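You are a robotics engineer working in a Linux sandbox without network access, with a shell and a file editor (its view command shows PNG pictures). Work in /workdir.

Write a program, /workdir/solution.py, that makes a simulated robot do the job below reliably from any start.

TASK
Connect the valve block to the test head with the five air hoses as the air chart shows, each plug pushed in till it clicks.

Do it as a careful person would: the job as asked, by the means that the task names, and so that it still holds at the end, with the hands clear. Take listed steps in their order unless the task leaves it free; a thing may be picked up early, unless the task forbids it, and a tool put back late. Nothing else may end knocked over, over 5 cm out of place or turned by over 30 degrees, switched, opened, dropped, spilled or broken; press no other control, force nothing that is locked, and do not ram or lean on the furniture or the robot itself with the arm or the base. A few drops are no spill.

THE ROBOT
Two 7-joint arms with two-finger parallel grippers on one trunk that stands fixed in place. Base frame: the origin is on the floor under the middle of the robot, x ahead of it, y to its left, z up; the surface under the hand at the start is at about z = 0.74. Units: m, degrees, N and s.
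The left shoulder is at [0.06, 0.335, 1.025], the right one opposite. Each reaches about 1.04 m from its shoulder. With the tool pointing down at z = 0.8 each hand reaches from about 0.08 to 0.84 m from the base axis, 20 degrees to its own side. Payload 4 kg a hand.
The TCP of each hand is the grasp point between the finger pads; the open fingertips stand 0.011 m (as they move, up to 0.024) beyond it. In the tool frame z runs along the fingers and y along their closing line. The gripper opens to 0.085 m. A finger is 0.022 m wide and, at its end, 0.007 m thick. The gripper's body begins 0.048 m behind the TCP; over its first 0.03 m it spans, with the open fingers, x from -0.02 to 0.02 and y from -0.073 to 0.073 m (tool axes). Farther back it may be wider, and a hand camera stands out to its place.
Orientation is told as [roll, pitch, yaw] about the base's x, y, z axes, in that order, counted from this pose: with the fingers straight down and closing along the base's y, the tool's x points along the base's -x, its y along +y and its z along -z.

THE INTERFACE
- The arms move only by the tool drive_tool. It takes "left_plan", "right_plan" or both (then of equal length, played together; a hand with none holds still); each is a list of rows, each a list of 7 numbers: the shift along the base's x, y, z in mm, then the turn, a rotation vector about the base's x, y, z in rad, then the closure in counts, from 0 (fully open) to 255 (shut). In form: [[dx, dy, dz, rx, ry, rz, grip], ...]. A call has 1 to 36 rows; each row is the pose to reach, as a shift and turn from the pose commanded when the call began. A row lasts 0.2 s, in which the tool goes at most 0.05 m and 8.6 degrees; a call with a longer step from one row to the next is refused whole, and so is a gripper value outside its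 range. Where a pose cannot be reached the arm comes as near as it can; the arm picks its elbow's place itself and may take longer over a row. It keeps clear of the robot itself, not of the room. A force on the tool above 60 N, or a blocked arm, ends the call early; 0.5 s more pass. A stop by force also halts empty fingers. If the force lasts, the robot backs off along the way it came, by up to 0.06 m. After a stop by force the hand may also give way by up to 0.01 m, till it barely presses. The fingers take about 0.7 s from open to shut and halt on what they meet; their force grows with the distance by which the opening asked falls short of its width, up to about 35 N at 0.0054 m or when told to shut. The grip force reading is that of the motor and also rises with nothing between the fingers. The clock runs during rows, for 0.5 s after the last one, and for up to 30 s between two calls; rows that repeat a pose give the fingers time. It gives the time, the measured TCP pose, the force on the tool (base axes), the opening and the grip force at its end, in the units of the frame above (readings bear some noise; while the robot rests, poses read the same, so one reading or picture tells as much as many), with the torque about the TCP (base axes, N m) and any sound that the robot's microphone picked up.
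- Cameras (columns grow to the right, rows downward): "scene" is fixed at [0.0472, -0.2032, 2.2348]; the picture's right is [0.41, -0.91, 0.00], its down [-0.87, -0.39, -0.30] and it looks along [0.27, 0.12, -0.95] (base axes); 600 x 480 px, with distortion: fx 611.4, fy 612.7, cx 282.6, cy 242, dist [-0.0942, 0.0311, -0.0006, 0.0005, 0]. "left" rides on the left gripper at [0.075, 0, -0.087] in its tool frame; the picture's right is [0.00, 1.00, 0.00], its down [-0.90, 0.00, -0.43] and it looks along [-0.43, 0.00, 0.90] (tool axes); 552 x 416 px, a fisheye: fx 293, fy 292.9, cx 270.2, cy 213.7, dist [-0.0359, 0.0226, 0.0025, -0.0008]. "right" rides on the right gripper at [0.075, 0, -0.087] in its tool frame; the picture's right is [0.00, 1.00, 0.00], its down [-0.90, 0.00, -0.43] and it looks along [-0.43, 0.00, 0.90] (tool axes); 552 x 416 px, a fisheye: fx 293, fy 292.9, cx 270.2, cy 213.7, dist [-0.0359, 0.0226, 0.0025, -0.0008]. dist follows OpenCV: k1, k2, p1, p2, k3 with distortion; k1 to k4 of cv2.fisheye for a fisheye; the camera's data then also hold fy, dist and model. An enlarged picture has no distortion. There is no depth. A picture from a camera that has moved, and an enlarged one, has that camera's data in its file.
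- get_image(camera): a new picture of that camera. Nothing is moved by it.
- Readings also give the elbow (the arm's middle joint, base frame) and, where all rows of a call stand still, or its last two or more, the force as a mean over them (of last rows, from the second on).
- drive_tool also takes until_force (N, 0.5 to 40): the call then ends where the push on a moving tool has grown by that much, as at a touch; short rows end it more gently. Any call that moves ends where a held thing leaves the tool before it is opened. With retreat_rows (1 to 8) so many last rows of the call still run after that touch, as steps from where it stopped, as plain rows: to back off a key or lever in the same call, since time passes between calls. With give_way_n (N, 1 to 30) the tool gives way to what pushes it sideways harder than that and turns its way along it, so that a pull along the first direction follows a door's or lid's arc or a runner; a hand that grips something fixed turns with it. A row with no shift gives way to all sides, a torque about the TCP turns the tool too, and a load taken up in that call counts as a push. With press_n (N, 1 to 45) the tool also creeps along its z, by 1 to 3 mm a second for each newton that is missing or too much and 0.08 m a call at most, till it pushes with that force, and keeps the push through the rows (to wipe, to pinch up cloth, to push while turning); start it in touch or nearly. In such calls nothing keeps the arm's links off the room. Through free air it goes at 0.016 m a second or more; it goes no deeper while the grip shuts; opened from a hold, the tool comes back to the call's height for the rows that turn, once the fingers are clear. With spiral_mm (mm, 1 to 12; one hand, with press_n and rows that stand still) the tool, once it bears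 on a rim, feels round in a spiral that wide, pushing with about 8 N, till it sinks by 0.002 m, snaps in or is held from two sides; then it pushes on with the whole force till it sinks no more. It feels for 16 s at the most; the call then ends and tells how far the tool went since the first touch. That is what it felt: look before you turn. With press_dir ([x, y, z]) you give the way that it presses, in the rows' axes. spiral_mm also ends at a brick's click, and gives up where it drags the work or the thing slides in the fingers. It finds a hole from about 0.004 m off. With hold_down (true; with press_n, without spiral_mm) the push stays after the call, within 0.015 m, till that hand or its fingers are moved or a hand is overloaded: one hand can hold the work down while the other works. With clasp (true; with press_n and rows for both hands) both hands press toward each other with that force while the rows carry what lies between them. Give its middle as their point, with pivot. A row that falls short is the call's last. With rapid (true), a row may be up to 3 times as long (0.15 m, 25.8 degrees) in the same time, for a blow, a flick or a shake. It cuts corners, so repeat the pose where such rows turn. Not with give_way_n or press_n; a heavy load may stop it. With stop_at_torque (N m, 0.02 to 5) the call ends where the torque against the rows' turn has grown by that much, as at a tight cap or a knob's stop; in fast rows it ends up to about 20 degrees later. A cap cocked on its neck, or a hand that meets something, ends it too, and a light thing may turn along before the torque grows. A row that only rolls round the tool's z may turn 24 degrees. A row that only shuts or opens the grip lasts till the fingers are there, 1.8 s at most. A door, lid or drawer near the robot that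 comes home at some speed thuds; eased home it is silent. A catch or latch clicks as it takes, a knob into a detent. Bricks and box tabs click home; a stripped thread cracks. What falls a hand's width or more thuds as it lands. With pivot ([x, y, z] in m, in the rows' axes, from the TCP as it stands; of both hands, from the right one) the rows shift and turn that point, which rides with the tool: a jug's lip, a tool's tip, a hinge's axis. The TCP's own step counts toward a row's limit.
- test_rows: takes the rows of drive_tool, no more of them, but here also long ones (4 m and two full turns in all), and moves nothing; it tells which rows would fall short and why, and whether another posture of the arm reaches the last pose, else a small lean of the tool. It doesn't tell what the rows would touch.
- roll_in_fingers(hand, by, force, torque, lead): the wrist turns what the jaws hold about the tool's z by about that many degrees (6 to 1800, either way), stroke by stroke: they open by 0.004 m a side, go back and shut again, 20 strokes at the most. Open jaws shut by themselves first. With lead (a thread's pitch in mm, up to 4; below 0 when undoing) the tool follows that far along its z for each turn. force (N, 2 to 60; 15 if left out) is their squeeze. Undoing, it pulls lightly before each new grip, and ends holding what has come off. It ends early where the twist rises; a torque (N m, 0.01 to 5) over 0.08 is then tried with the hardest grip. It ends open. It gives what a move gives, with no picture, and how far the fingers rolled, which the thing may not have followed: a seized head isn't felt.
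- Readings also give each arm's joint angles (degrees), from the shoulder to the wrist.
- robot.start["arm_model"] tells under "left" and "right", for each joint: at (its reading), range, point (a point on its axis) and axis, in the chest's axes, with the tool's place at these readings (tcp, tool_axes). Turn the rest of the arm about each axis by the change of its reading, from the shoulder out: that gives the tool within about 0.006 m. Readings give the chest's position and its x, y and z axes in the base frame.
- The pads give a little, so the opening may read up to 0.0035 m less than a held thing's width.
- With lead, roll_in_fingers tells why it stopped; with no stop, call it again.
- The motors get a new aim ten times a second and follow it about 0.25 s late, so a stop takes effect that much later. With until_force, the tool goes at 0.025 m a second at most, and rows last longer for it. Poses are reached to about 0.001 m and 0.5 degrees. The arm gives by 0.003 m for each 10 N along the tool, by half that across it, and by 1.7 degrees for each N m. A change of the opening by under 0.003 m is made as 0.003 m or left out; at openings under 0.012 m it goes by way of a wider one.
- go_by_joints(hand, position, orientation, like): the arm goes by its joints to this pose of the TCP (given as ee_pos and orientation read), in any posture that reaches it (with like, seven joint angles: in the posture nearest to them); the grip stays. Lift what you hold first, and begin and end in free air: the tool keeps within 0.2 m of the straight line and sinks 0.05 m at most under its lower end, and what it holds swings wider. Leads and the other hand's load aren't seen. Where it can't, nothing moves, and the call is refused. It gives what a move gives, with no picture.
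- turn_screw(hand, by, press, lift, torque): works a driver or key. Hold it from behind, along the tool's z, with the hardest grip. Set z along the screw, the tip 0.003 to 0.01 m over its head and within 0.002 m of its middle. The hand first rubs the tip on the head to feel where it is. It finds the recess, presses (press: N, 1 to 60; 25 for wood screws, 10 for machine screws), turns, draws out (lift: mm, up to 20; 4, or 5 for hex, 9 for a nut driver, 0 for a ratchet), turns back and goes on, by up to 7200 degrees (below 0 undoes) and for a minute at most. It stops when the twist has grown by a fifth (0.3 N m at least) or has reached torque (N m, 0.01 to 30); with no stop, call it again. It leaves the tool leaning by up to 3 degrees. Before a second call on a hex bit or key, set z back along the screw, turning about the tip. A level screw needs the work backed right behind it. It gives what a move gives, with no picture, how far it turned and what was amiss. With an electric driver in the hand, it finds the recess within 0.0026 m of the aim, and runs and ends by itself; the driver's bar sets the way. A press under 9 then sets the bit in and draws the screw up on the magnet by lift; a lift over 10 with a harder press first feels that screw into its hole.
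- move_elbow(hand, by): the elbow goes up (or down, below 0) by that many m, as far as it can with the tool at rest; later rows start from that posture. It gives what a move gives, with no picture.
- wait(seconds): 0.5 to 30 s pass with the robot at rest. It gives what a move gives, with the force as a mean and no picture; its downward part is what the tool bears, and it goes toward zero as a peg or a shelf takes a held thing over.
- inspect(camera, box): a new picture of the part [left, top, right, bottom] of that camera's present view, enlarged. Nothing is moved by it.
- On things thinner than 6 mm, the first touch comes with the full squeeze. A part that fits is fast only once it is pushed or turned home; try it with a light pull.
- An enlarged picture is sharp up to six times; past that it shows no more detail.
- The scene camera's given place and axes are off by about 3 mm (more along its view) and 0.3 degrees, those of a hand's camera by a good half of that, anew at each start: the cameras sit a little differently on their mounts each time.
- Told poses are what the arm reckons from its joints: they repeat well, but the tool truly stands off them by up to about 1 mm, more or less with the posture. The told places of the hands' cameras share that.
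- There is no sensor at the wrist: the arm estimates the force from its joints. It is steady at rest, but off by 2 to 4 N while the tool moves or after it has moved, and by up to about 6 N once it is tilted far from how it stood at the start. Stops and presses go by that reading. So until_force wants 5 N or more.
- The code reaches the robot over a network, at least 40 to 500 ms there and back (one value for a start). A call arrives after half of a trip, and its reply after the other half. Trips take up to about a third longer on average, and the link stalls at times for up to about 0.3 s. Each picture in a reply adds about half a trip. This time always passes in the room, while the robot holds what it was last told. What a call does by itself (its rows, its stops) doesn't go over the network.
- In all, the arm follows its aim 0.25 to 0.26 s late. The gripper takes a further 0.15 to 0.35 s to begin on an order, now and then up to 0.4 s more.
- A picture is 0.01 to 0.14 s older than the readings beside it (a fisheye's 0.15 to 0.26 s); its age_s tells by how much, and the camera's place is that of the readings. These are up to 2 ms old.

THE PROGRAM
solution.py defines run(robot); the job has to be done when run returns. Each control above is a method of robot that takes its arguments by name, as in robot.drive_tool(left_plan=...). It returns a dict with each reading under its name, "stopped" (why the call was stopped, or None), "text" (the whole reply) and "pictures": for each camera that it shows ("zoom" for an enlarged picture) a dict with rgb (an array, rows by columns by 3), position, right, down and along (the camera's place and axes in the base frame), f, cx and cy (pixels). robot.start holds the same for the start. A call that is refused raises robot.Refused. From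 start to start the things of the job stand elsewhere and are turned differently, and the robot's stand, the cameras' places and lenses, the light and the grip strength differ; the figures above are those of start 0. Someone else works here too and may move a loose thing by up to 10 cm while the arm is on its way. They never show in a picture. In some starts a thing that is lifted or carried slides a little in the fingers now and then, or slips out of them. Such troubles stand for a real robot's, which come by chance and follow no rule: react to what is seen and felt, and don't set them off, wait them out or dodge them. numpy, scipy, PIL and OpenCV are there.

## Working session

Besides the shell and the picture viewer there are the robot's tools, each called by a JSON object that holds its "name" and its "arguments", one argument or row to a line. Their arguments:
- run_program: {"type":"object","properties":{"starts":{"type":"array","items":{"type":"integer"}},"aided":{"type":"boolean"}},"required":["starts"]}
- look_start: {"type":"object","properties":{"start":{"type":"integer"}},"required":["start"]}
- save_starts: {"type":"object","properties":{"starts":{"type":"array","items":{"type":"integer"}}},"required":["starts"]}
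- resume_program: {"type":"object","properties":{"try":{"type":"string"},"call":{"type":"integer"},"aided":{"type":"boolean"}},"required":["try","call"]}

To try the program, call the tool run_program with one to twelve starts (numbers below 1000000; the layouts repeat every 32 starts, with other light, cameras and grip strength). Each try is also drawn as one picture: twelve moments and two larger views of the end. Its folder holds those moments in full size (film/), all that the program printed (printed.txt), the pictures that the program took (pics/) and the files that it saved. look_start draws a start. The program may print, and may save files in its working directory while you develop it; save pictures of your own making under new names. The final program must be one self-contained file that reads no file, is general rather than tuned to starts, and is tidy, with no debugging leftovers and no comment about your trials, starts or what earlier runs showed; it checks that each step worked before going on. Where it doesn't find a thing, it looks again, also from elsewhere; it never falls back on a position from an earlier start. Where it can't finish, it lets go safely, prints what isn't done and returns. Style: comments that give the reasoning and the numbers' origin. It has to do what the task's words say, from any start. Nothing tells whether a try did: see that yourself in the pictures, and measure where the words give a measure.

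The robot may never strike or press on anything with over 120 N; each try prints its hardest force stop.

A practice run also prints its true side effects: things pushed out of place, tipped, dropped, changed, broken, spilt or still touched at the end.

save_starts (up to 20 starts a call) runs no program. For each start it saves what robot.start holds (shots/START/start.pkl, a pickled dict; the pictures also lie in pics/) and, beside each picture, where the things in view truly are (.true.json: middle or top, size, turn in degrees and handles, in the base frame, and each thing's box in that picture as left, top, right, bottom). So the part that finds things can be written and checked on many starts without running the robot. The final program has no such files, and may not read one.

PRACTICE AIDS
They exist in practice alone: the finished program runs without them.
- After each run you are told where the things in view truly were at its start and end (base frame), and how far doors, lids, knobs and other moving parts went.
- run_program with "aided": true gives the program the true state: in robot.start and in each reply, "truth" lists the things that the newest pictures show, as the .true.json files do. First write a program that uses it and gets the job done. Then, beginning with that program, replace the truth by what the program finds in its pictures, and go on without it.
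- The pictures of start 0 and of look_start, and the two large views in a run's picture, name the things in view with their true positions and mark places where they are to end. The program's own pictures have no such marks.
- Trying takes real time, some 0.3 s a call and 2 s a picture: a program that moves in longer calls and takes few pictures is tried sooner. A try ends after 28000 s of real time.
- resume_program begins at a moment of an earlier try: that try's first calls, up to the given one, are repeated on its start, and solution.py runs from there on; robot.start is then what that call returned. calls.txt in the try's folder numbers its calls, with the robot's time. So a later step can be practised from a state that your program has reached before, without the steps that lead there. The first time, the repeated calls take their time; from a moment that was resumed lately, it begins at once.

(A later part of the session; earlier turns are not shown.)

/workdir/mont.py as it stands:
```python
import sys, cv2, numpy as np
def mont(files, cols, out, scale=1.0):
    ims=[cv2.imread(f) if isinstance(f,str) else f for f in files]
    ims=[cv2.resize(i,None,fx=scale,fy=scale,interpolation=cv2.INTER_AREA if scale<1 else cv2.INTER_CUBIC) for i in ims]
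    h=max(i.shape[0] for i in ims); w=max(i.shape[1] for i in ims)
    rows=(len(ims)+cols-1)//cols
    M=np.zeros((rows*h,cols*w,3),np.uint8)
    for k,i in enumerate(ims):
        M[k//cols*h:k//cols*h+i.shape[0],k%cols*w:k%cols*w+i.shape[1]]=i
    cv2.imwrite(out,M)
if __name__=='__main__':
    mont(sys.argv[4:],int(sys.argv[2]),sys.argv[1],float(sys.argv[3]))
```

```bash
cd /workdir && cat src/30_map.py src/40_plan.py
```

```text
# ======================================================================== the hoses on the bench

def colour_maps(rgb, bench):
    """For each hose colour, how surely (0 to 1) each pixel has it, given the bench's colour."""
    rgb = rgb / bench
    hue, chroma = hue_and_chroma(rgb, 0.12)             # hoses 0.5 to 0.8, the bench below 0.1
    # The limits lie about half way between bench and hose, so that blur doesn't widen a hose.
    limits = {"red": 0.42, "yellow": 0.38, "green": 0.28, "blue": 0.35}
    maps = {name: ramp(chroma, 0.6 * half, 1.4 * half) * ramp(hue_gap(hue, name), 32, 18)
            for name, half in limits.items()}
    maps["white"] = ramp(rgb.min(-1), 1.08, 1.3) * ramp(chroma, 0.3, 0.2)
    return {name: m.astype(np.float32) for name, m in maps.items()}


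def bench_colour(rgb, usable, window):
    """The bare bench's colour at each pixel: medians over a window wider than hoses and plugs."""
    typical = np.median(rgb[usable], 0)
    level = np.where(usable, (rgb / typical).mean(-1), 1.0)
    shrink = max(1, window // 15)
    small = np.clip(128 * level[::shrink, ::shrink], 0, 255).astype(np.uint8)
    smooth = cv2.GaussianBlur(cv2.medianBlur(small, 15).astype(np.float32), (0, 0), 1) / 128
    # Shadows must not make the lit bench beside them look white.
    return np.maximum(cv2.resize(smooth, level.shape[::-1]), 0.9)[..., None] * typical


def arc_lengths(curve):
    return np.r_[0, np.cumsum(np.linalg.norm(np.diff(curve, axis=0), axis=1))]


class Plug:
    """A plug's place: the point on its axis where it is gripped, and where its tip points."""

    def __init__(self, point, yaw, pitch=0.0, score=1.0):
        self.point, self.yaw, self.pitch, self.score = np.array(point, float), float(yaw), float(pitch), score
        self.axis = heading(yaw, pitch)

    def at(self, from_tip):
        return self.point + np.multiply.outer(GRIP_AT - np.asarray(from_tip), self.axis)


class Hose:
    """A hose on the map: its curve, and at each end of that the loose plug or None."""

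    def __init__(self, colour, curve, plugs):
        self.colour, self.curve, self.plugs = colour, curve, plugs


class BenchMap:
    """The bench from above, put together from the hand cameras' wide pictures."""

    STEP = 0.0015

    def __init__(self, views, rows, bench_z, seated):
        self.z = bench_z + 0.006                        # between a hose's top and a plug's axis
        self.middle = np.mean([row.middle for row in rows.values()], 0)
        self.origin = self.middle[:2] - [0.39, 0.63]
        cells = np.indices((int(0.51 / self.STEP), int(1.26 / self.STEP))).transpose(1, 2, 0)
        self.points = self.place(cells)
        self.maps = {name: np.zeros(cells.shape[:2], np.float32) for name in COLOURS}
        self.clutter = np.zeros(cells.shape[:2], bool)
        nearest = np.full(cells.shape[:2], np.inf)
        ahead = self.points[..., 0] - self.middle[0]
        for view in views:
            usable = self.clear_sight(view, rows, bench_z, seated)
            rgb = view.sample(self.points)
            bench = bench_colour(rgb, usable & (ahead > -0.3), int(0.06 / self.STEP))
            maps = colour_maps(rgb, bench)
            # Wide patches that aren't bench (the chart, the bin) are no hoses.
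            odd = (sum(maps.values()) > 0.4) | ((rgb / np.median(bench, (0, 1))).mean(-1) > 1.35)
            disc = cv2.getStructuringElement(cv2.MORPH_ELLIPSE, (21, 21))
            wide = cv2.morphologyEx((odd & usable & (ahead > 0)).astype(np.uint8), cv2.MORPH_OPEN, disc)
            wide = cv2.dilate(wide, disc) > 0
            distance = np.linalg.norm(self.points - view.position, axis=-1)
            better = usable & (distance < nearest)
            nearest[better] = distance[better]
            self.clutter[better] = wide[better]
            for name in COLOURS:
                self.maps[name][better] = (maps[name] * ~wide)[better]
        self.seen = np.isfinite(nearest)

    def place(self, cells):
        flat = self.origin + np.asarray(cells) * self.STEP
        return np.concatenate([flat, np.full_like(flat[..., :1], self.z)], -1)

    def cell(self, points):
        cells = np.rint((np.asarray(points)[..., :2] - self.origin) / self.STEP).astype(int)
        return tuple(np.moveaxis(np.clip(cells, 0, np.array(self.clutter.shape) - 1), -1, 0))

    def clear_sight(self, view, rows, bench_z, seated):
        """The cells that this picture shows, not hidden by open fingers, fixtures or seated plugs."""
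        height, width = view.rgb.shape[:2]
        v, u = np.indices((height, width))
        free = (np.hypot(u - view.centre[0], v - view.centre[1]) < 280) & (v > 1) & (u > 1) & (u < width - 2)
        aside, below = abs(u - view.centre[0]), v - view.centre[1]
        free &= (below < 24) | ((aside < 72) & (below < 125)) | (aside > 145 + 1.3 * (below - 24))
        free = free.astype(np.uint8)
        low, high = PORT_HEIGHT - COUPLER_RADIUS, PORT_HEIGHT + COUPLER_RADIUS
        for hand, row in rows.items():
            boxes = [(0.0, near, far, half, 0.0, top) for near, far, half, top in row.boxes]
            boxes += [((2 - port) * PORT_PITCH, -0.036 if (hand, port) in seated else 0.0, COUPLER_LENGTH,
                       COUPLER_RADIUS, low, high) for port in range(5)]
            for aside, near, far, half, foot, top in boxes:
                corners = [row.middle + a * row.inward + b * row.leftward + (bench_z + c - row.middle[2]) * UP
                           for a in (near - 0.002, far) for b in aside + np.linspace(-half, half, 7)
                           for c in (foot, top)]
                cv2.fillConvexPoly(free, cv2.convexHull(np.rint(view.project(corners)).astype(np.int32)), 0)
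        return view.sample(self.points, free.astype(np.float32)) > 0.99

    def others(self, colour):
        return np.max([m for name, m in self.maps.items() if name != colour], 0)

    def plug_candidates(self, colour):
        """Places where this colour has a sleeve's shape: a wide end on a thin line."""
        own = self.maps[colour]
        others = np.max([m for name, m in self.maps.items() if name not in (colour, "white")], 0)
        # A sleeve fills more of a 14 mm square than a hose does; try only the fullest places.
        mass = cv2.blur(own, (9, 9))
        cells = np.argwhere((mass > 0.4) & (mass > 0.8 * ndimage.maximum_filter(mass, 13)))
        cells = cells[np.argsort(-mass[tuple(cells.T)])[:1500]]
        points, yaws = self.place(cells), np.radians(np.arange(0, 360, 7.5))

        def mean(image, start, end, inner, outer, sides=(-1, 1)):
            along, across = np.meshgrid(GRIP_AT - np.arange(start, end, 0.003), np.outer(sides, [inner, outer]))
            shifts = np.multiply.outer(np.exp(1j * yaws), (along + 1j * across).ravel())
            return image[self.cell(points[:, None, None, :2] + np.stack([shifts.real, shifts.imag], -1))].mean(-1)

        score = (np.minimum(*[mean(own, HEX_END + 0.002, SLEEVE_END, 0.004, 0.006, [side]) for side in (-1, 1)])
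                 - 0.6 * mean(own, HEX_END, PLUG_END, 0.011, 0.014)
                 - 0.6 * mean(own, PLUG_END + 0.002, PLUG_END + 0.016, 0.0055, 0.008)
                 + 0.4 * mean(np.maximum(own, 0.5 * others), PLUG_END, PLUG_END + 0.025, 0.0, 0.001) - 0.4)
        # Ahead of the sleeve the colour ends; but steel may shine white.
        if colour == "white":
            score -= 0.5 * mean(own, 0.0, NIPPLE_END, 0.0045, 0.007) + 0.3 * mean(own, -0.012, -0.002, 0.0, 0.002)
        else:
            score -= 0.5 * mean(own, 0.007, HEX_END - 0.002, 0.002, 0.006)
        plugs = []
        for i in np.argsort(-score.max(1, initial=-1)):
            if score[i].max() < 0.15 or len(plugs) == 5:
                break
            if all(np.linalg.norm((points[i] - plug.point)[:2]) > 0.018 for plug in plugs):
                plugs.append(Plug(points[i] + 0.002 * UP, yaws[score[i].argmax()], score=score[i].max()))
        return plugs

    def trace(self, colour, port=None):
        """The hose of this colour with those of its loose plugs that show; None if it isn't seen.

        It is the cheapest path over its own colour from plug to plug. Other hoses and unseen
        cells may hide it, so they cost less than bare bench. If one end sits in a port, the curve
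        ends there.
        """
        own = self.maps[colour]
        support = np.maximum(cv2.GaussianBlur(own, (0, 0), 1.0), 0.3 * np.maximum(self.others(colour), ~self.seen))
        cost = 1 / (0.02 + support[::2, ::2] ** 2)
        index = np.arange(cost.size).reshape(cost.shape)
        pairs = [(index[:, 1:], index[:, :-1], 1.0), (index[1:], index[:-1], 1.0),
                 (index[1:, 1:], index[:-1, :-1], 1.414), (index[1:, :-1], index[:-1, 1:], 1.414)]
        a, b = (np.concatenate([pair[k].ravel() for pair in pairs]) for k in (0, 1))
        length = np.concatenate([np.full(pair[0].size, pair[2]) for pair in pairs])
        graph = sparse.csr_matrix((length * (cost.flat[a] + cost.flat[b]) / 2, (a, b)), (cost.size,) * 2)

        def node(point):
            return index[tuple(c // 2 for c in self.cell(point))]

        def curve_to(end, before):
            nodes = [end]
            while before[nodes[-1]] >= 0:
                nodes.append(before[nodes[-1]])
            curve = self.place(2 * np.column_stack(np.unravel_index(nodes[::-1], cost.shape)))
            return np.vstack([curve[:1], ndimage.gaussian_filter1d(curve, 2, axis=0, mode="nearest")[1:-1], curve[-1:]])

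        def leaves(plug, curve):
            return ramp(-unit(curve[min(8, len(curve) - 1)] - curve[0]) @ plug.axis, 0.0, 0.7)

        def far_ends(costs):
            """Some places on the colour, the farthest that it leads to first."""
            reached = np.flatnonzero((costs < 700) & (own[::2, ::2].ravel() > 0.6))
            return reached[np.argsort(-costs[reached])][::max(1, len(reached) // 12)]

        def paths_from(start):
            return csgraph.dijkstra(graph, False, start, True, limit=1500)

        plugs = self.plug_candidates(colour)
        starts = [(node(plug.at(PLUG_END)), plug, plugs[k + 1:]) for k, plug in enumerate(plugs)]
        if port is not None:
            # Seen from the robot's side, the raised hose behind a seated plug lies over this cell.
            starts = [(node(port - [0.02, 0, 0]), None, plugs)]
        elif not plugs or plugs[0].score < 0.6:
            parts, _ = ndimage.label(own[::2, ::2] > 0.6, np.ones((3, 3)))
            if parts.any():
                inside = np.flatnonzero(parts == 1 + np.bincount(parts.ravel())[1:].argmax())[0]
                starts.append((far_ends(paths_from(inside)[0])[0], None, []))
        best, best_score = None, 0.0
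        for start, plug, partners in starts:
            costs, before = paths_from(start)
            for end, other in [(node(p.at(PLUG_END)), p) for p in partners] + [(e, None) for e in far_ends(costs)]:
                curve = curve_to(end, before)
                if len(curve) < 15:
                    continue
                excess = abs(arc_lengths(curve)[-1] - HOSE_LENGTH)
                gaps = np.mean(support[self.cell(curve)] < 0.2) * len(curve) * 2 * self.STEP
                score = 0.5 - (10 if port is None else 4) * gaps + (plug.score * leaves(plug, curve) if plug else 0)
                if other is None:
                    score -= excess
                else:
                    score += other.score * leaves(other, curve[::-1]) - 10 * max(excess - (0.025 if plug else 0.06), 0)
                if score > best_score:
                    best, best_score = Hose(colour, curve, [plug, other]), score
        return best if best is None or port is None else Hose(colour, best.curve[::-1], best.plugs[::-1])

    def lies_under(self, lower, upper):
        """Whether the first hose's colour gives way to the second's where their curves meet."""
        def with_plugs(hose):
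            return np.vstack([hose.curve] + [p.at(np.arange(HEX_END, PLUG_END, 0.003)) for p in hose.plugs if p])

        a, b = with_plugs(lower), with_plugs(upper)
        gaps = np.linalg.norm(a[:, None, :2] - b[:, :2], axis=-1)
        if gaps.min() > 0.0035:
            return False
        hidden = 1 - self.maps[lower.colour][self.cell(a[gaps.min(1) < 0.008])]
        whole = 1 - self.maps[upper.colour][self.cell(b[gaps.min(0) < 0.008])]
        return hidden.sum() > whole.sum() + 0.5


# ======================================================================== where the hands may grip

GRIP_OPENING = 0.024                            # 4 mm to spare on each side of a sleeve
HOSE_OPENING = 0.017
PAD_HALF, FINGER_THICKNESS = 0.011, 0.007
# The nearly shut gripper in slices: height above the fingertips, reach toward the plug's tip,
# reach toward the hose (where the camera stands out), half width.
SLICES = [(0.0, 0.011, 0.011, 0.019), (0.03, 0.011, 0.011, 0.021), (0.041, 0.02, 0.02, 0.033),
          (0.051, 0.02, 0.02, 0.043), (0.072, 0.02, 0.02, 0.06), (0.093, 0.02, 0.02, 0.066),
          (0.099, -0.055, 0.098, 0.023), (0.112, 0.038, 0.038, 0.04), (0.16, 0.047, 0.1, 0.05), (0.22, 0.05, 0.05, 0.05)]
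GRIPPER = np.array([[a, b, height] for height, ahead, behind, half in SLICES
                    for a in (ahead, -behind) for b in (-half, 0.0, half)])
# The bench that is free for laying plugs down, from the middle between the two rows of ports.
FRONT_LIMIT, SIDE_LIMIT = -0.285, 0.56


def placed(shape, points, yaws):
    """A shape given as (ahead, leftward[, up]), set at each of the points with each one's yaw."""
    flat = np.multiply.outer(np.exp(1j * np.asarray(yaws)), shape[:, 0] + 1j * shape[:, 1])
    up = shape[:, 2] if shape.shape[1] > 2 else 0.0
    return np.asarray(points)[..., None, :] + np.stack([flat.real, flat.imag, 0 * flat.real + up], -1)


def fixture_gap(rows, seated, points):
    """Distance of points from the fixtures, their couplers and the seated plugs."""
    gap = np.inf
    for hand, row in rows.items():
        local = row.local(points)
        boxes = [(near, far, 0.0, half, -PORT_HEIGHT, top - PORT_HEIGHT) for near, far, half, top in row.boxes]
        boxes += [(0.0, COUPLER_LENGTH, 0.0, 2 * PORT_PITCH + COUPLER_RADIUS, -COUPLER_RADIUS, COUPLER_RADIUS)]
        boxes += [(-0.045, 0.0, (2 - port) * PORT_PITCH, SLEEVE_RADIUS, -SLEEVE_RADIUS, SLEEVE_RADIUS)
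                  for side, port in seated if side == hand]
        for near, far, aside, half, low, high in boxes:
            outside = np.maximum([near, aside - half, low] - local, local - [far, aside + half, high])
            gap = np.minimum(gap, np.linalg.norm(np.maximum(outside, 0), axis=-1))
    return gap


def hanging_curve(first, second):
    """About where a hose lies once it joins these two ports: a Bezier loop of its length."""
    t = np.linspace(0, 1, 150)[:, None]
    a, b = (port - [PLUG_END - NIPPLE_END, 0, 0] for port in (first, second))

    def loop(depth):
        return a + (b - a) * t * t * (3 - 2 * t) - 3 * t * (1 - t) * [depth, 0, 0]

    return loop(min(np.arange(0.05, 0.35, 0.005), key=lambda d: abs(arc_lengths(loop(d))[-1] - HOSE_LENGTH)))


Shift = namedtuple("Shift", "cost hand point yaw move turn opening")


class Layout:
    """One survey of the bench, and what the hands can do there."""

    def __init__(self, bench, rows, chart, seated):
        self.bench, self.rows, self.seated = bench, rows, seated
        self.floor = bench.z - 0.006
        self.loops = {colour: hanging_curve(*(rows[hand].ports[ports[hand]] for hand in HANDS))
                      for colour, ports in chart.items()}
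        self.hoses, self.ends, self.unseen = {}, {}, []
        for colour, ports in chart.items():
            free = [hand for hand in HANDS if (hand, ports[hand]) not in seated]
            fixed = [rows[hand].ports[ports[hand]] for hand in HANDS if hand not in free]
            hose = bench.trace(colour, fixed[0] if fixed else None) if free else None
            if hose is None:
                self.unseen += [colour] if free else []
                continue
            # Which end of the curve each hand has to plug in; a seated end is the curve's last.
            if fixed:
                self.ends[colour] = {free[0]: 0}
            else:
                left = int(hose.curve[-1, 1] > hose.curve[0, 1])
                self.ends[colour] = {"left": left, "right": 1 - left}
            self.hoses[colour] = hose
        self.room = {colour: ndimage.distance_transform_edt(bench.others(colour) < 0.5) * bench.STEP
                     for colour in self.hoses}
        self.clutter_room = ndimage.distance_transform_edt(~np.pad(bench.clutter[:-1], ((0, 1), (0, 0)),
                                                                   constant_values=True)) * bench.STEP

    def finger_room(self, colour, points, yaws, opening, own_radius):
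        """Least distance of the other hoses from where the fingers come down and close."""
        outer = opening / 2 + FINGER_THICKNESS
        across = np.linspace(own_radius + 0.002, outer, 4)
        shape = grid(np.linspace(-PAD_HALF, PAD_HALF, 5), np.r_[-across, across])
        distances = self.room[colour][self.bench.cell(placed(shape, points, yaws))]
        # Below zero it counts how much of the footprint is taken, to tell bad from worse.
        return distances.min(-1) - 0.01 * np.mean(distances == 0, -1)

    def body_room(self, points, yaws):
        """Least distance of the gripper from fixtures and other bulky things when it grips there."""
        points = np.asarray(points) * [1, 1, 0] + self.floor * UP
        gap = fixture_gap(self.rows, self.seated, placed(GRIPPER, points, yaws)).min(-1)
        behind = self.bench.middle[0] + 0.02 - points[..., 0]       # chart and bin stand behind the ports
        return np.minimum(np.minimum(gap, behind), self.clutter_room[self.bench.cell(points)] - 0.05)

    @staticmethod
    def outward(hand, yaws):
        """Degrees by which that wrist must turn outward to get to these yaws."""
        return np.degrees(SIDE[hand] * Arms.wrist_yaw(hand, yaws))

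    def can_take(self, colour, hand):
        """Whether that hand can grip its plug of this hose cleanly as it lies."""
        hose = self.hoses[colour]
        plug, other = (hose.plugs[k] for k in (self.ends[colour][hand], 1 - self.ends[colour][hand]))
        if plug is None or not -20 < self.outward(hand, plug.yaw) < 200 or self.body_room(plug.point, plug.yaw) < 0.004:
            return False
        if other is not None and SIDE[hand] * (plug.point[1] - other.point[1]) < 0.27:     # room for both hands
            return False
        return self.finger_room(colour, plug.point, plug.yaw, GRIP_OPENING, SLEEVE_RADIUS) > 0.001

    def loop_gap(self, colours, points):
        """Distance (in plan) of points from the loops that these hoses will make."""
        loops = [self.loops[colour][::5, :2] for colour in colours] or [np.full((1, 2), 9.0)]
        return np.linalg.norm(np.asarray(points)[..., None, :2] - np.vstack(loops), axis=-1).min(-1)

    def next_hose(self, setbacks):
        """The hose to see to now: one on top and ready to take, whose loop will bury no loose plug."""
        def cost(colour):
            hose, others = self.hoses[colour], [h for h in self.hoses.values() if h.colour != colour]
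            covered = sum(self.bench.lies_under(hose, other) for other in others)
            blocked = sum(not self.can_take(colour, hand) for hand in self.ends[colour])
            buries = sum(self.loop_gap([colour], p.point) < 0.035 for other in others for p in other.plugs if p)
            exposed = sum(self.loop_gap([h.colour for h in others], p.point) < 0.035 for p in hose.plugs if p)
            distance = self.bench.middle[0] - hose.curve[:, 0].mean()
            half_done = len(self.ends[colour]) == 1
            return 6 * covered + 2 * blocked + 2 * buries - exposed + 8 * distance - 8 * half_done + setbacks[colour]

        return min(self.hoses, key=cost)

    def plan_shift(self, colour, hand, tried):
        """The best Shift that brings that hand's plug to a free place, or None.

        The hand takes the plug or the hose near it. The hose is stiff enough for the piece from
        there to the plug to follow as one, the more truly the shorter it is. Grips listed in
        'tried' count as worse, so that a shift that didn't help isn't simply repeated.
        """
        hose, end = self.hoses[colour], self.ends[colour][hand]
        curve, plug = hose.curve[::1 - 2 * end], hose.plugs[end]
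        run = arc_lengths(curve)
        is_seated = len(self.ends[colour]) == 1
        grips = [(plug.point, plug.yaw, 0.0)] if plug else []
        if plug is None:
            # The hidden plug lies straight on from where the hose is last seen.
            way = unit(curve[0] - curve[min(10, len(curve) - 1)])
            missing = np.clip(HOSE_LENGTH - run[-1] - 0.05 * is_seated, 0.0, 0.2) + PLUG_END - GRIP_AT
            plug = Plug(curve[0] + missing * way, np.arctan2(way[1], way[0]))
        lead = np.linalg.norm((plug.point - curve[0])[:2])
        for i in np.searchsorted(run, np.arange(0.02, min(0.3, run[-1] - 0.03), 0.01)):
            way = curve[max(i - 4, 0)] - curve[min(i + 4, len(curve) - 1)]
            grips.append((curve[i], np.arctan2(way[1], way[0]), lead + run[i]))

        choices = []
        for point, yaw, distance in grips:
            opening, radius = (HOSE_OPENING, HOSE_RADIUS) if distance else (GRIP_OPENING, SLEEVE_RADIUS)
            for turned in (yaw, yaw + np.pi):
                if -20 < self.outward(hand, turned) < 285 and self.body_room(point, turned) > 0.004:
                    room = self.finger_room(colour, point, turned, opening, radius)
                    hidden = distance and self.bench.maps[colour][self.bench.cell(point)] < 0.5
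                    cost = (0.6 * distance + 0.3 * ramp(room, 0.003, 0.0) + 100 * max(-room, 0) + 0.5 * hidden
                            + 0.05 * (turned != yaw) + 0.15 * sum(np.linalg.norm((point - p)[:2]) < 0.02 for p in tried))
                    choices.append((cost, point, turned, distance, opening))
                    break

        moves = grid(np.arange(-0.15, 0.151, 0.015), np.arange(-0.18, 0.181, 0.02), [0.0], np.radians([-40, -20, 0, 20, 40]))
        later = [c for c in self.hoses if c != colour]
        # If the far end is close to the fixtures too, swinging this end well out lets it be gripped later.
        wedged = 2.0 * (curve[-1, 0] > self.bench.middle[0] - 0.05 and not is_seated)
        best, best_cost = None, np.inf
        for cost, point, yaw, distance, opening in sorted(choices, key=lambda c: c[0])[:8]:
            arm = (plug.point - point)[None, :2]
            grips_at, turns = point + moves[:, :3], moves[:, 3]
            plugs_at, plug_yaws = placed(arm, grips_at, turns)[:, 0], plug.yaw + turns
            doubt = 0.004 + 0.08 * distance             # how far the plug may land off
            span, rest = np.linalg.norm((grips_at - curve[-1])[:, :2], axis=1), lead + run[-1] - distance
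            offset = plugs_at - self.bench.middle
            wrist = self.outward(hand, yaw) + SIDE[hand] * np.degrees(turns)
            costs = (cost + np.linalg.norm(moves[:, :2], axis=1) * 0.6 + 0.03 * abs(turns)
                     # Pulling drags the far plug along, pushing bows the hose out.
                     + 1.5 * np.maximum(span - rest, 0) + 0.5 * np.maximum(np.linalg.norm((point - curve[-1])[:2]) - span, 0)
                     + 0.6 * ramp(self.finger_room(colour, plugs_at, plug_yaws, GRIP_OPENING, SLEEVE_RADIUS), 0.004 + doubt, -0.003)
                     + 0.2 * ramp(self.loop_gap(later, plugs_at), 0.05, 0.025)
                     + 0.01 * np.maximum(abs(self.outward(hand, plug_yaws) - 90) - 60, 0)
                     + wedged * np.maximum(offset[:, 0] + 0.16, 0)
                     + 4 * np.maximum(0.3 - SIDE[hand] * (plugs_at[:, 1] - curve[-1, 1]), 0) * (not is_seated)
                     + 10 * np.maximum(FRONT_LIMIT + doubt - offset[:, 0], 0) + 10 * np.maximum(abs(offset[:, 1]) - SIDE_LIMIT, 0))
            allowed = ((wrist > -20) & (wrist < 285) & (grips_at[:, 0] - self.bench.middle[0] > FRONT_LIMIT)
                       & (span < rest - 0.02 if is_seated else True) & (np.linalg.norm(moves[:, :2], axis=1) > 0.01))
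            order = np.flatnonzero(allowed)[np.argsort(costs[allowed])[:600]]
            costs = costs[order] + 0.8 * ramp(self.body_room(plugs_at[order], plug_yaws[order]), 0.01 + doubt, 0.0)
            for share in (0.2, 0.4, 0.6, 0.8, 1.0):
                on_way = point + share * moves[order, :3]
                costs[self.body_room(on_way, yaw + share * turns[order]) < 0.003] = np.inf
                trailing = placed(arm * [[0.5], [1.0]], on_way, share * turns[order]) + 0.01 * UP
                costs += 0.1 * (fixture_gap(self.rows, self.seated, trailing).min(-1) < 0.008)
            if len(order) and costs.min() < best_cost:
                k, best_cost = order[costs.argmin()], costs.min()
                best = Shift(best_cost, hand, point, yaw, moves[k, :3], turns[k], opening)
        return best
```

```bash
cd /workdir && cat dev/rec.py dev/data.py dev/show.py dev/log.py src/25_chart.py; ls runs/011_start0 | head -50
```

```text
# ---------------- development only ----------------
import pickle as _pk, time as _time, traceback as _tb
class Recorder:
    def __init__(s, robot):
        s._r = robot; s.start = robot.start; s.Refused = robot.Refused; s.tag = ''
        s._f = open('log.pkl', 'wb'); s._put('start', {}, robot.start); s.n = 0
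    def _put(s, name, kw, rep):
        rep = dict(rep)
        if rep.get('pictures'):
            rep['pictures'] = {k: {**p, 'rgb': cv2.imencode('.png', np.ascontiguousarray(p['rgb']))[1]} for k, p in rep['pictures'].items()}
        _pk.dump((name, kw, rep, s.tag), s._f); s._f.flush()
    def __getattr__(s, name):
        f = getattr(s._r, name)
        def g(**kw):
            try:
                rep = f(**kw)
            except s.Refused as e:
                s._put(name, kw, {'refused': str(e)}); raise
            s.n += 1; s._put(name, kw, rep); s.last = rep
            return rep
        return g
_run = run
def run(robot):
    np.set_printoptions(precision=4, suppress=True, linewidth=200)
    t = _time.process_time()
    _run(Recorder(robot))
    print('cpu', round(_time.process_time() - t, 1))
_ROBOT=[None]
_Rec=Recorder
class Recorder(_Rec):
    def __init__(s,robot): _Rec.__init__(s,robot); _ROBOT[0]=s
Job.MAX_ROUNDS=22
def note(*a, layout=None):
    r=_ROBOT[0]
    txt=' '.join(np.array2string(x,precision=1) if isinstance(x,np.ndarray) else '%.4g'%x if isinstance(x,float) else str(x) for x in a)
    with open('notes.txt','a') as f: f.write(f'[{r.n}] {txt}\n')
    if layout is not None:
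        M=layout.bench; PAL={'red':(0,0,255),'yellow':(0,220,255),'green':(0,200,0),'blue':(255,120,0),'white':(255,255,255)}
        im=np.zeros(M.seen.shape+(3,),np.float32); im[M.seen]=70; im[M.clutter]=(90,0,90)
        for c in COLOURS: im=im*(1-M.maps[c][...,None])+M.maps[c][...,None]*np.array(PAL[c])
        im=im.astype(np.uint8)
        for h in layout.hoses.values():
            im[M.cell(h.curve)]=0
            for p in h.plugs:
                if p: u,v=M.cell(p.at(0.046)),M.cell(p.at(-0.01)); cv2.line(im,(int(u[1]),int(u[0])),(int(v[1]),int(v[0])),(255,0,255),1)
        im=im[::-1,::-1].copy(); cv2.putText(im,f'{r.n} {txt}',(5,20),0,0.6,(255,255,0),1); cv2.imwrite('map_%03d.png'%r.n,im)
_print=print
def print(*a):
    if _ROBOT[0] is not None: note('PRINT',*a)
    _print(*a)
import sys,glob; sys.path.insert(0,'/workdir/dev'); sys.path.insert(0,'/workdir')
from log import *
from mont import mont
exec(source())
np.set_printoptions(precision=4,suppress=True,linewidth=200)
class Rb: pass
def bgr(x): return np.ascontiguousarray(np.clip(x,0,255).astype(np.uint8)[:,:,::-1])
class Run:
    def __init__(s,d):
        s.L=read(d); s.start=decode(s.L[0][2]); s.off={}; s.bal={}; s.mount={}
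        for h in HANDS:
            s.off[h]=View(s.start['pictures'][h]).tcp-np.array(s.start[h+'_ee_pos'])
            b=np.median(s.start['pictures'][h]['rgb'][60:200,150:400],(0,1)); s.bal[h]=b/b.mean()
            m=measure_mount(View(s.start['pictures'][h],s.off[h])); s.mount[h]=MOUNT if m is None else m
    def view(s,i):
        n,kw,r,tag=s.L[i]; h=kw['camera']; p=list(decode(r)['pictures'].values())[0]
        return View(p,s.off[h],s.mount[h],s.bal[h])
    def tagged(s,tag): return [s.view(i) for i,l in enumerate(s.L) if l[3]==tag and l[0] in('get_image','inspect') and 'refused' not in l[2]]
    def truth(s):
        T=[]
        for l in s.L:
            for t in l[2].get('truth',[]):
                if not any(t['name']==u['name'] and np.allclose(t['centre'],u['centre'],atol=0.005) for u in T): T.append(t)
        return T
    def rows(s):
        F=[r for v in s.tagged('wide') for sc,r in find_rows(v) if sc>0.15]; out={}
        for h in HANDS:
            r=max(F,key=lambda r:SIDE[h]*r.middle[1]); out[h]=fit_row(r,s.tagged('row '+h)) or r
        if out['left'].middle[1]-out['right'].middle[1]<0.1: out['right']=Row(out['left'].middle-[0,.26,0],0)
        out['left'].boxes=VALVE_BLOCK; out['right'].boxes=TEST_HEAD
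        return out
COLL=['runs/009_start11']+['runs/010_start%d'%k for k in (0,4,7,13,14,17,18)]

PAL={'red':(0,0,255),'yellow':(0,220,255),'green':(0,200,0),'blue':(255,120,0),'white':(255,255,255)}
def render(M,H=()):
    im=np.zeros(M.seen.shape+(3,),np.float32); im[M.seen]=70; im[M.clutter]=(90,0,90)
    for c in COLOURS: im=im*(1-M.maps[c][...,None])+M.maps[c][...,None]*np.array(PAL[c])
    im=im.astype(np.uint8)
    for h in H:
        if h is None: continue
        im[M.cell(h.curve)]=0
        for p in h.plugs:
            if p: a,b=M.cell(p.at(0.046)),M.cell(p.at(-0.01)); cv2.line(im,(int(a[1]),int(a[0])),(int(b[1]),int(b[0])),(255,0,255),1)
    return im[::-1,::-1].copy()

def true_plugs(T, colour):
    P=sorted([t for t in T if t['name']==colour+' hose plug'],key=lambda t:-t['centre'][1])
    H=[t for t in T if t['name']==colour+' air hose']
    out=[]
    for t in P:
        c=np.array(t['centre']); e=min(np.array(H[0]['corners']),key=lambda q:np.linalg.norm(q-c))
        a=np.radians(t['yaw']+90); d=heading(a)
        if d@(c-e)<0: a+=np.pi; d=-d
        out.append(Plug(c-d*(GRIP_AT-0.023),a)); out[-1].raw=t
    return out
def draw(v,p,crop=None):
    im=bgr(v.rgb); pose=np.r_[p.point,p.yaw,p.pitch]; pts,n=sleeve_outline(v,pose,'red')
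    for q in v.project(plug_points(pose,pts)): cv2.circle(im,tuple(np.rint(q).astype(int)),1,(255,0,255),-1)
    cv2.circle(im,tuple(np.rint(v.project(p.at(0))).astype(int)),2,(0,255,255),-1)
    return im

CHART={'red': {'left': 0, 'right': 1}, 'yellow': {'left': 1, 'right': 3}, 'blue': {'left': 2, 'right': 0}, 'white': {'left': 3, 'right': 4}, 'green': {'left': 4, 'right': 2}}
import sys; sys.path.insert(0,'/workdir/dev')
from log import *
L=read(sys.argv[1]); a=int(sys.argv[2]) if len(sys.argv)>2 else 0; b=int(sys.argv[3]) if len(sys.argv)>3 else len(L)
J='-j' in sys.argv
for i,(n,kw,r,tag) in list(enumerate(L))[a:b]:
    if n in('get_image','inspect'): print(i,n,kw,tag); continue
    k={x:(len(v) if 'plan' in x else v) for x,v in kw.items()}
    print(i,n,k,tag,r.get('time'),'STOP' if r.get('stopped') else '',r.get('stopped') or '',r.get('heard',''),r.get('refused',''),{x:v for x,v in r.items() if not x.startswith(('left_','right_','chest','time','text','pictures','stopped','truth','heard','arm_model','refused'))} or '')
    for h in ('left','right'):
        if h+'_ee_pos' in r and (n=='start' or h+'_plan' in kw or kw.get('hand')==h): print('     ',h[0],r[h+'_ee_pos'],r[h+'_orientation'],'F',r[h+'_force'],'w',r[h+'_width'],r[h+'_joint angles'] if J else '')
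import pickle, cv2, numpy as np, glob
def read(run):
    out=[]
    with open(run+'/log.pkl','rb') as f:
        while True:
            try: out.append(pickle.load(f))
            except EOFError: break
    return out
def decode(rep):
    rep=dict(rep)
    if rep.get('pictures'):
        rep['pictures']={k:{**p,'rgb':cv2.imdecode(p['rgb'],-1)} for k,p in rep['pictures'].items()}
    return rep
def source():
    return ''.join(open(f).read() for f in sorted(glob.glob('/workdir/src/*.py')))


# ======================================================================== the chart

def hue_and_chroma(rgb, floor):
    a = rgb[..., 0] - 0.5 * (rgb[..., 1] + rgb[..., 2])
    b = 0.866 * (rgb[..., 1] - rgb[..., 2])
    return np.degrees(np.arctan2(b, a)), np.hypot(a, b) / (rgb.max(-1) + floor)


def hue_gap(hue, colour):
    return abs((hue - HUES[colour] + 180) % 360 - 180)


def find_bars(view):
    """The pixels of the chart's red, yellow and green bars: long patches on a bright sheet."""
    hue, chroma = hue_and_chroma(view.rgb, 15)
    grey = view.rgb.mean(-1)
    bars = []
    for colour in ("red", "yellow", "green"):
        labels, _ = ndimage.label((chroma > 0.35) & (hue_gap(hue, colour) < 25))
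        best, best_score = None, 0.0
        for number in np.flatnonzero(np.bincount(labels.ravel())[1:] > 150) + 1:
            patch = (labels == number).astype(np.uint8)
            rim = cv2.dilate(patch, np.ones((11, 11))) > cv2.dilate(patch, np.ones((7, 7)))
            score = patch.sum() * ramp(np.median(grey[rim]) / np.percentile(grey, 97), 0.8, 0.9)
            if score > best_score:
                best, best_score = np.argwhere(patch)[:, ::-1], score
        bars.append(best)
    return None if any(bar is None for bar in bars) else bars


def lettering(patch):
    """The writing in a label's picture, cut to its extent and scaled to a common size."""
    ink = abs(patch - np.median(np.r_[patch[0], patch[-1], patch[:, 0], patch[:, -1]]))
    labels, _ = ndimage.label(ink > 0.5 * np.percentile(ink, 98))
    # Letters fill a good part of the height; the label's frame is either flat or fills it all.
    letters = [number for number, box in enumerate(ndimage.find_objects(labels), 1)
               if 0.2 < (box[0].stop - box[0].start) / len(ink) < 0.99]
    rows, columns = np.nonzero(np.isin(labels, letters))
    if len(rows) < 20:
        return np.zeros(48 * 16)
    ink = cv2.resize(ink[rows.min():rows.max() + 1, columns.min():columns.max() + 1], (48, 16),
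                     interpolation=cv2.INTER_AREA)
    ink = cv2.GaussianBlur(ink, (0, 0), 1.0).ravel()
    return unit(ink - ink.mean())


def port_labels(row, view):
    """The lettering on the fixture's face, 11 to 32 mm above each port."""
    up, left = np.meshgrid(np.arange(0.032, 0.011, -0.0003), np.arange(0.0178, -0.0178, -0.0003), indexing="ij")
    face = COUPLER_LENGTH * row.inward + left[..., None] * row.leftward + up[..., None] * UP
    return np.array([lettering(view.sample(port + face).mean(-1)) for port in row.ports])


def read_chart(view, labels):
    """{colour: {hand: port index}} from an enlarged picture of the chart, or None.

    Each line of the chart is a label, a bar in the hose's colour and a second label. The bars'
    ends give the sheet's perspective; the labels are then matched with those at the ports.
    """
    bars = find_bars(view)
    if bars is None:
        return None
    ends = []
    for pixels in bars:
        middle = pixels.mean(0)
        direction = np.linalg.svd(pixels - middle, full_matrices=False)[2][0]
        along = (pixels - middle) @ direction
        pair = middle + np.outer(np.percentile(along, [0.5, 99.5]), direction)
        ends.append(pair[np.argsort(-view.rays(pair)[:, 1])])           # left end first
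    ends.sort(key=lambda pair: -view.rays(pair.mean(0))[2])             # top bar first
    # Sheet coordinates: a bar is 200 long, the lines lie 40 apart, the labels adjoin the bars.
    columns = [np.arange(-52, -5, 0.5), np.arange(204, 294, 0.5)]
    best, best_match = None, 0.0
    for top, bottom in [(a, b) for a in range(3) for b in range(a + 2, 5)]:
        corners = np.float32([[0, 40 * top], [200, 40 * top], [0, 40 * bottom], [200, 40 * bottom]])
        warp = cv2.getPerspectiveTransform(corners, np.float32([*ends[0], *ends[-1]]))

        def cut(xs, line, half):
            grid = np.stack(np.meshgrid(xs, 40 * line + np.arange(-half, half, 0.5)), -1)
            pixels = cv2.perspectiveTransform(grid, warp).astype(np.float32)
            return cv2.remap(view.rgb, pixels[..., 0], pixels[..., 1], cv2.INTER_LINEAR)

        paints = np.array([np.median(cut(np.arange(20.0, 180), line, 2), (0, 1)) for line in range(5)])
        colours = [min(HUES, key=lambda c: hue_gap(hue, c)) if chroma > 0.3 else "white"
                   for hue, chroma in zip(*hue_and_chroma(paints, 15))]
        if set(colours) != set(COLOURS):
            continue
        written = [np.array([lettering(cut(xs, line, 14.5).mean(-1)) for line in range(5)]) for xs in columns]
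        for hands in (HANDS, HANDS[::-1]):
            likeness = [column @ labels[hand].T for column, hand in zip(written, hands)]
            ports = [table.argmax(1) for table in likeness]
            match = min(table.max(1).min() for table in likeness)
            if match > max(best_match, 0.75) and all(len(set(p)) == 5 for p in ports):
                best_match = match
                best = {colour: {hand: int(p[line]) for hand, p in zip(hands, ports)}
                        for line, colour in enumerate(colours)}
    return best
calls.txt
film
film.png
log.pkl
map_018.png
map_047.png
map_057.png
map_078.png
map_099.png
map_134.png
map_149.png
map_159.png
map_169.png
map_185.png
map_195.png
map_216.png
notes.txt
pics
printed.txt
solution.py
```

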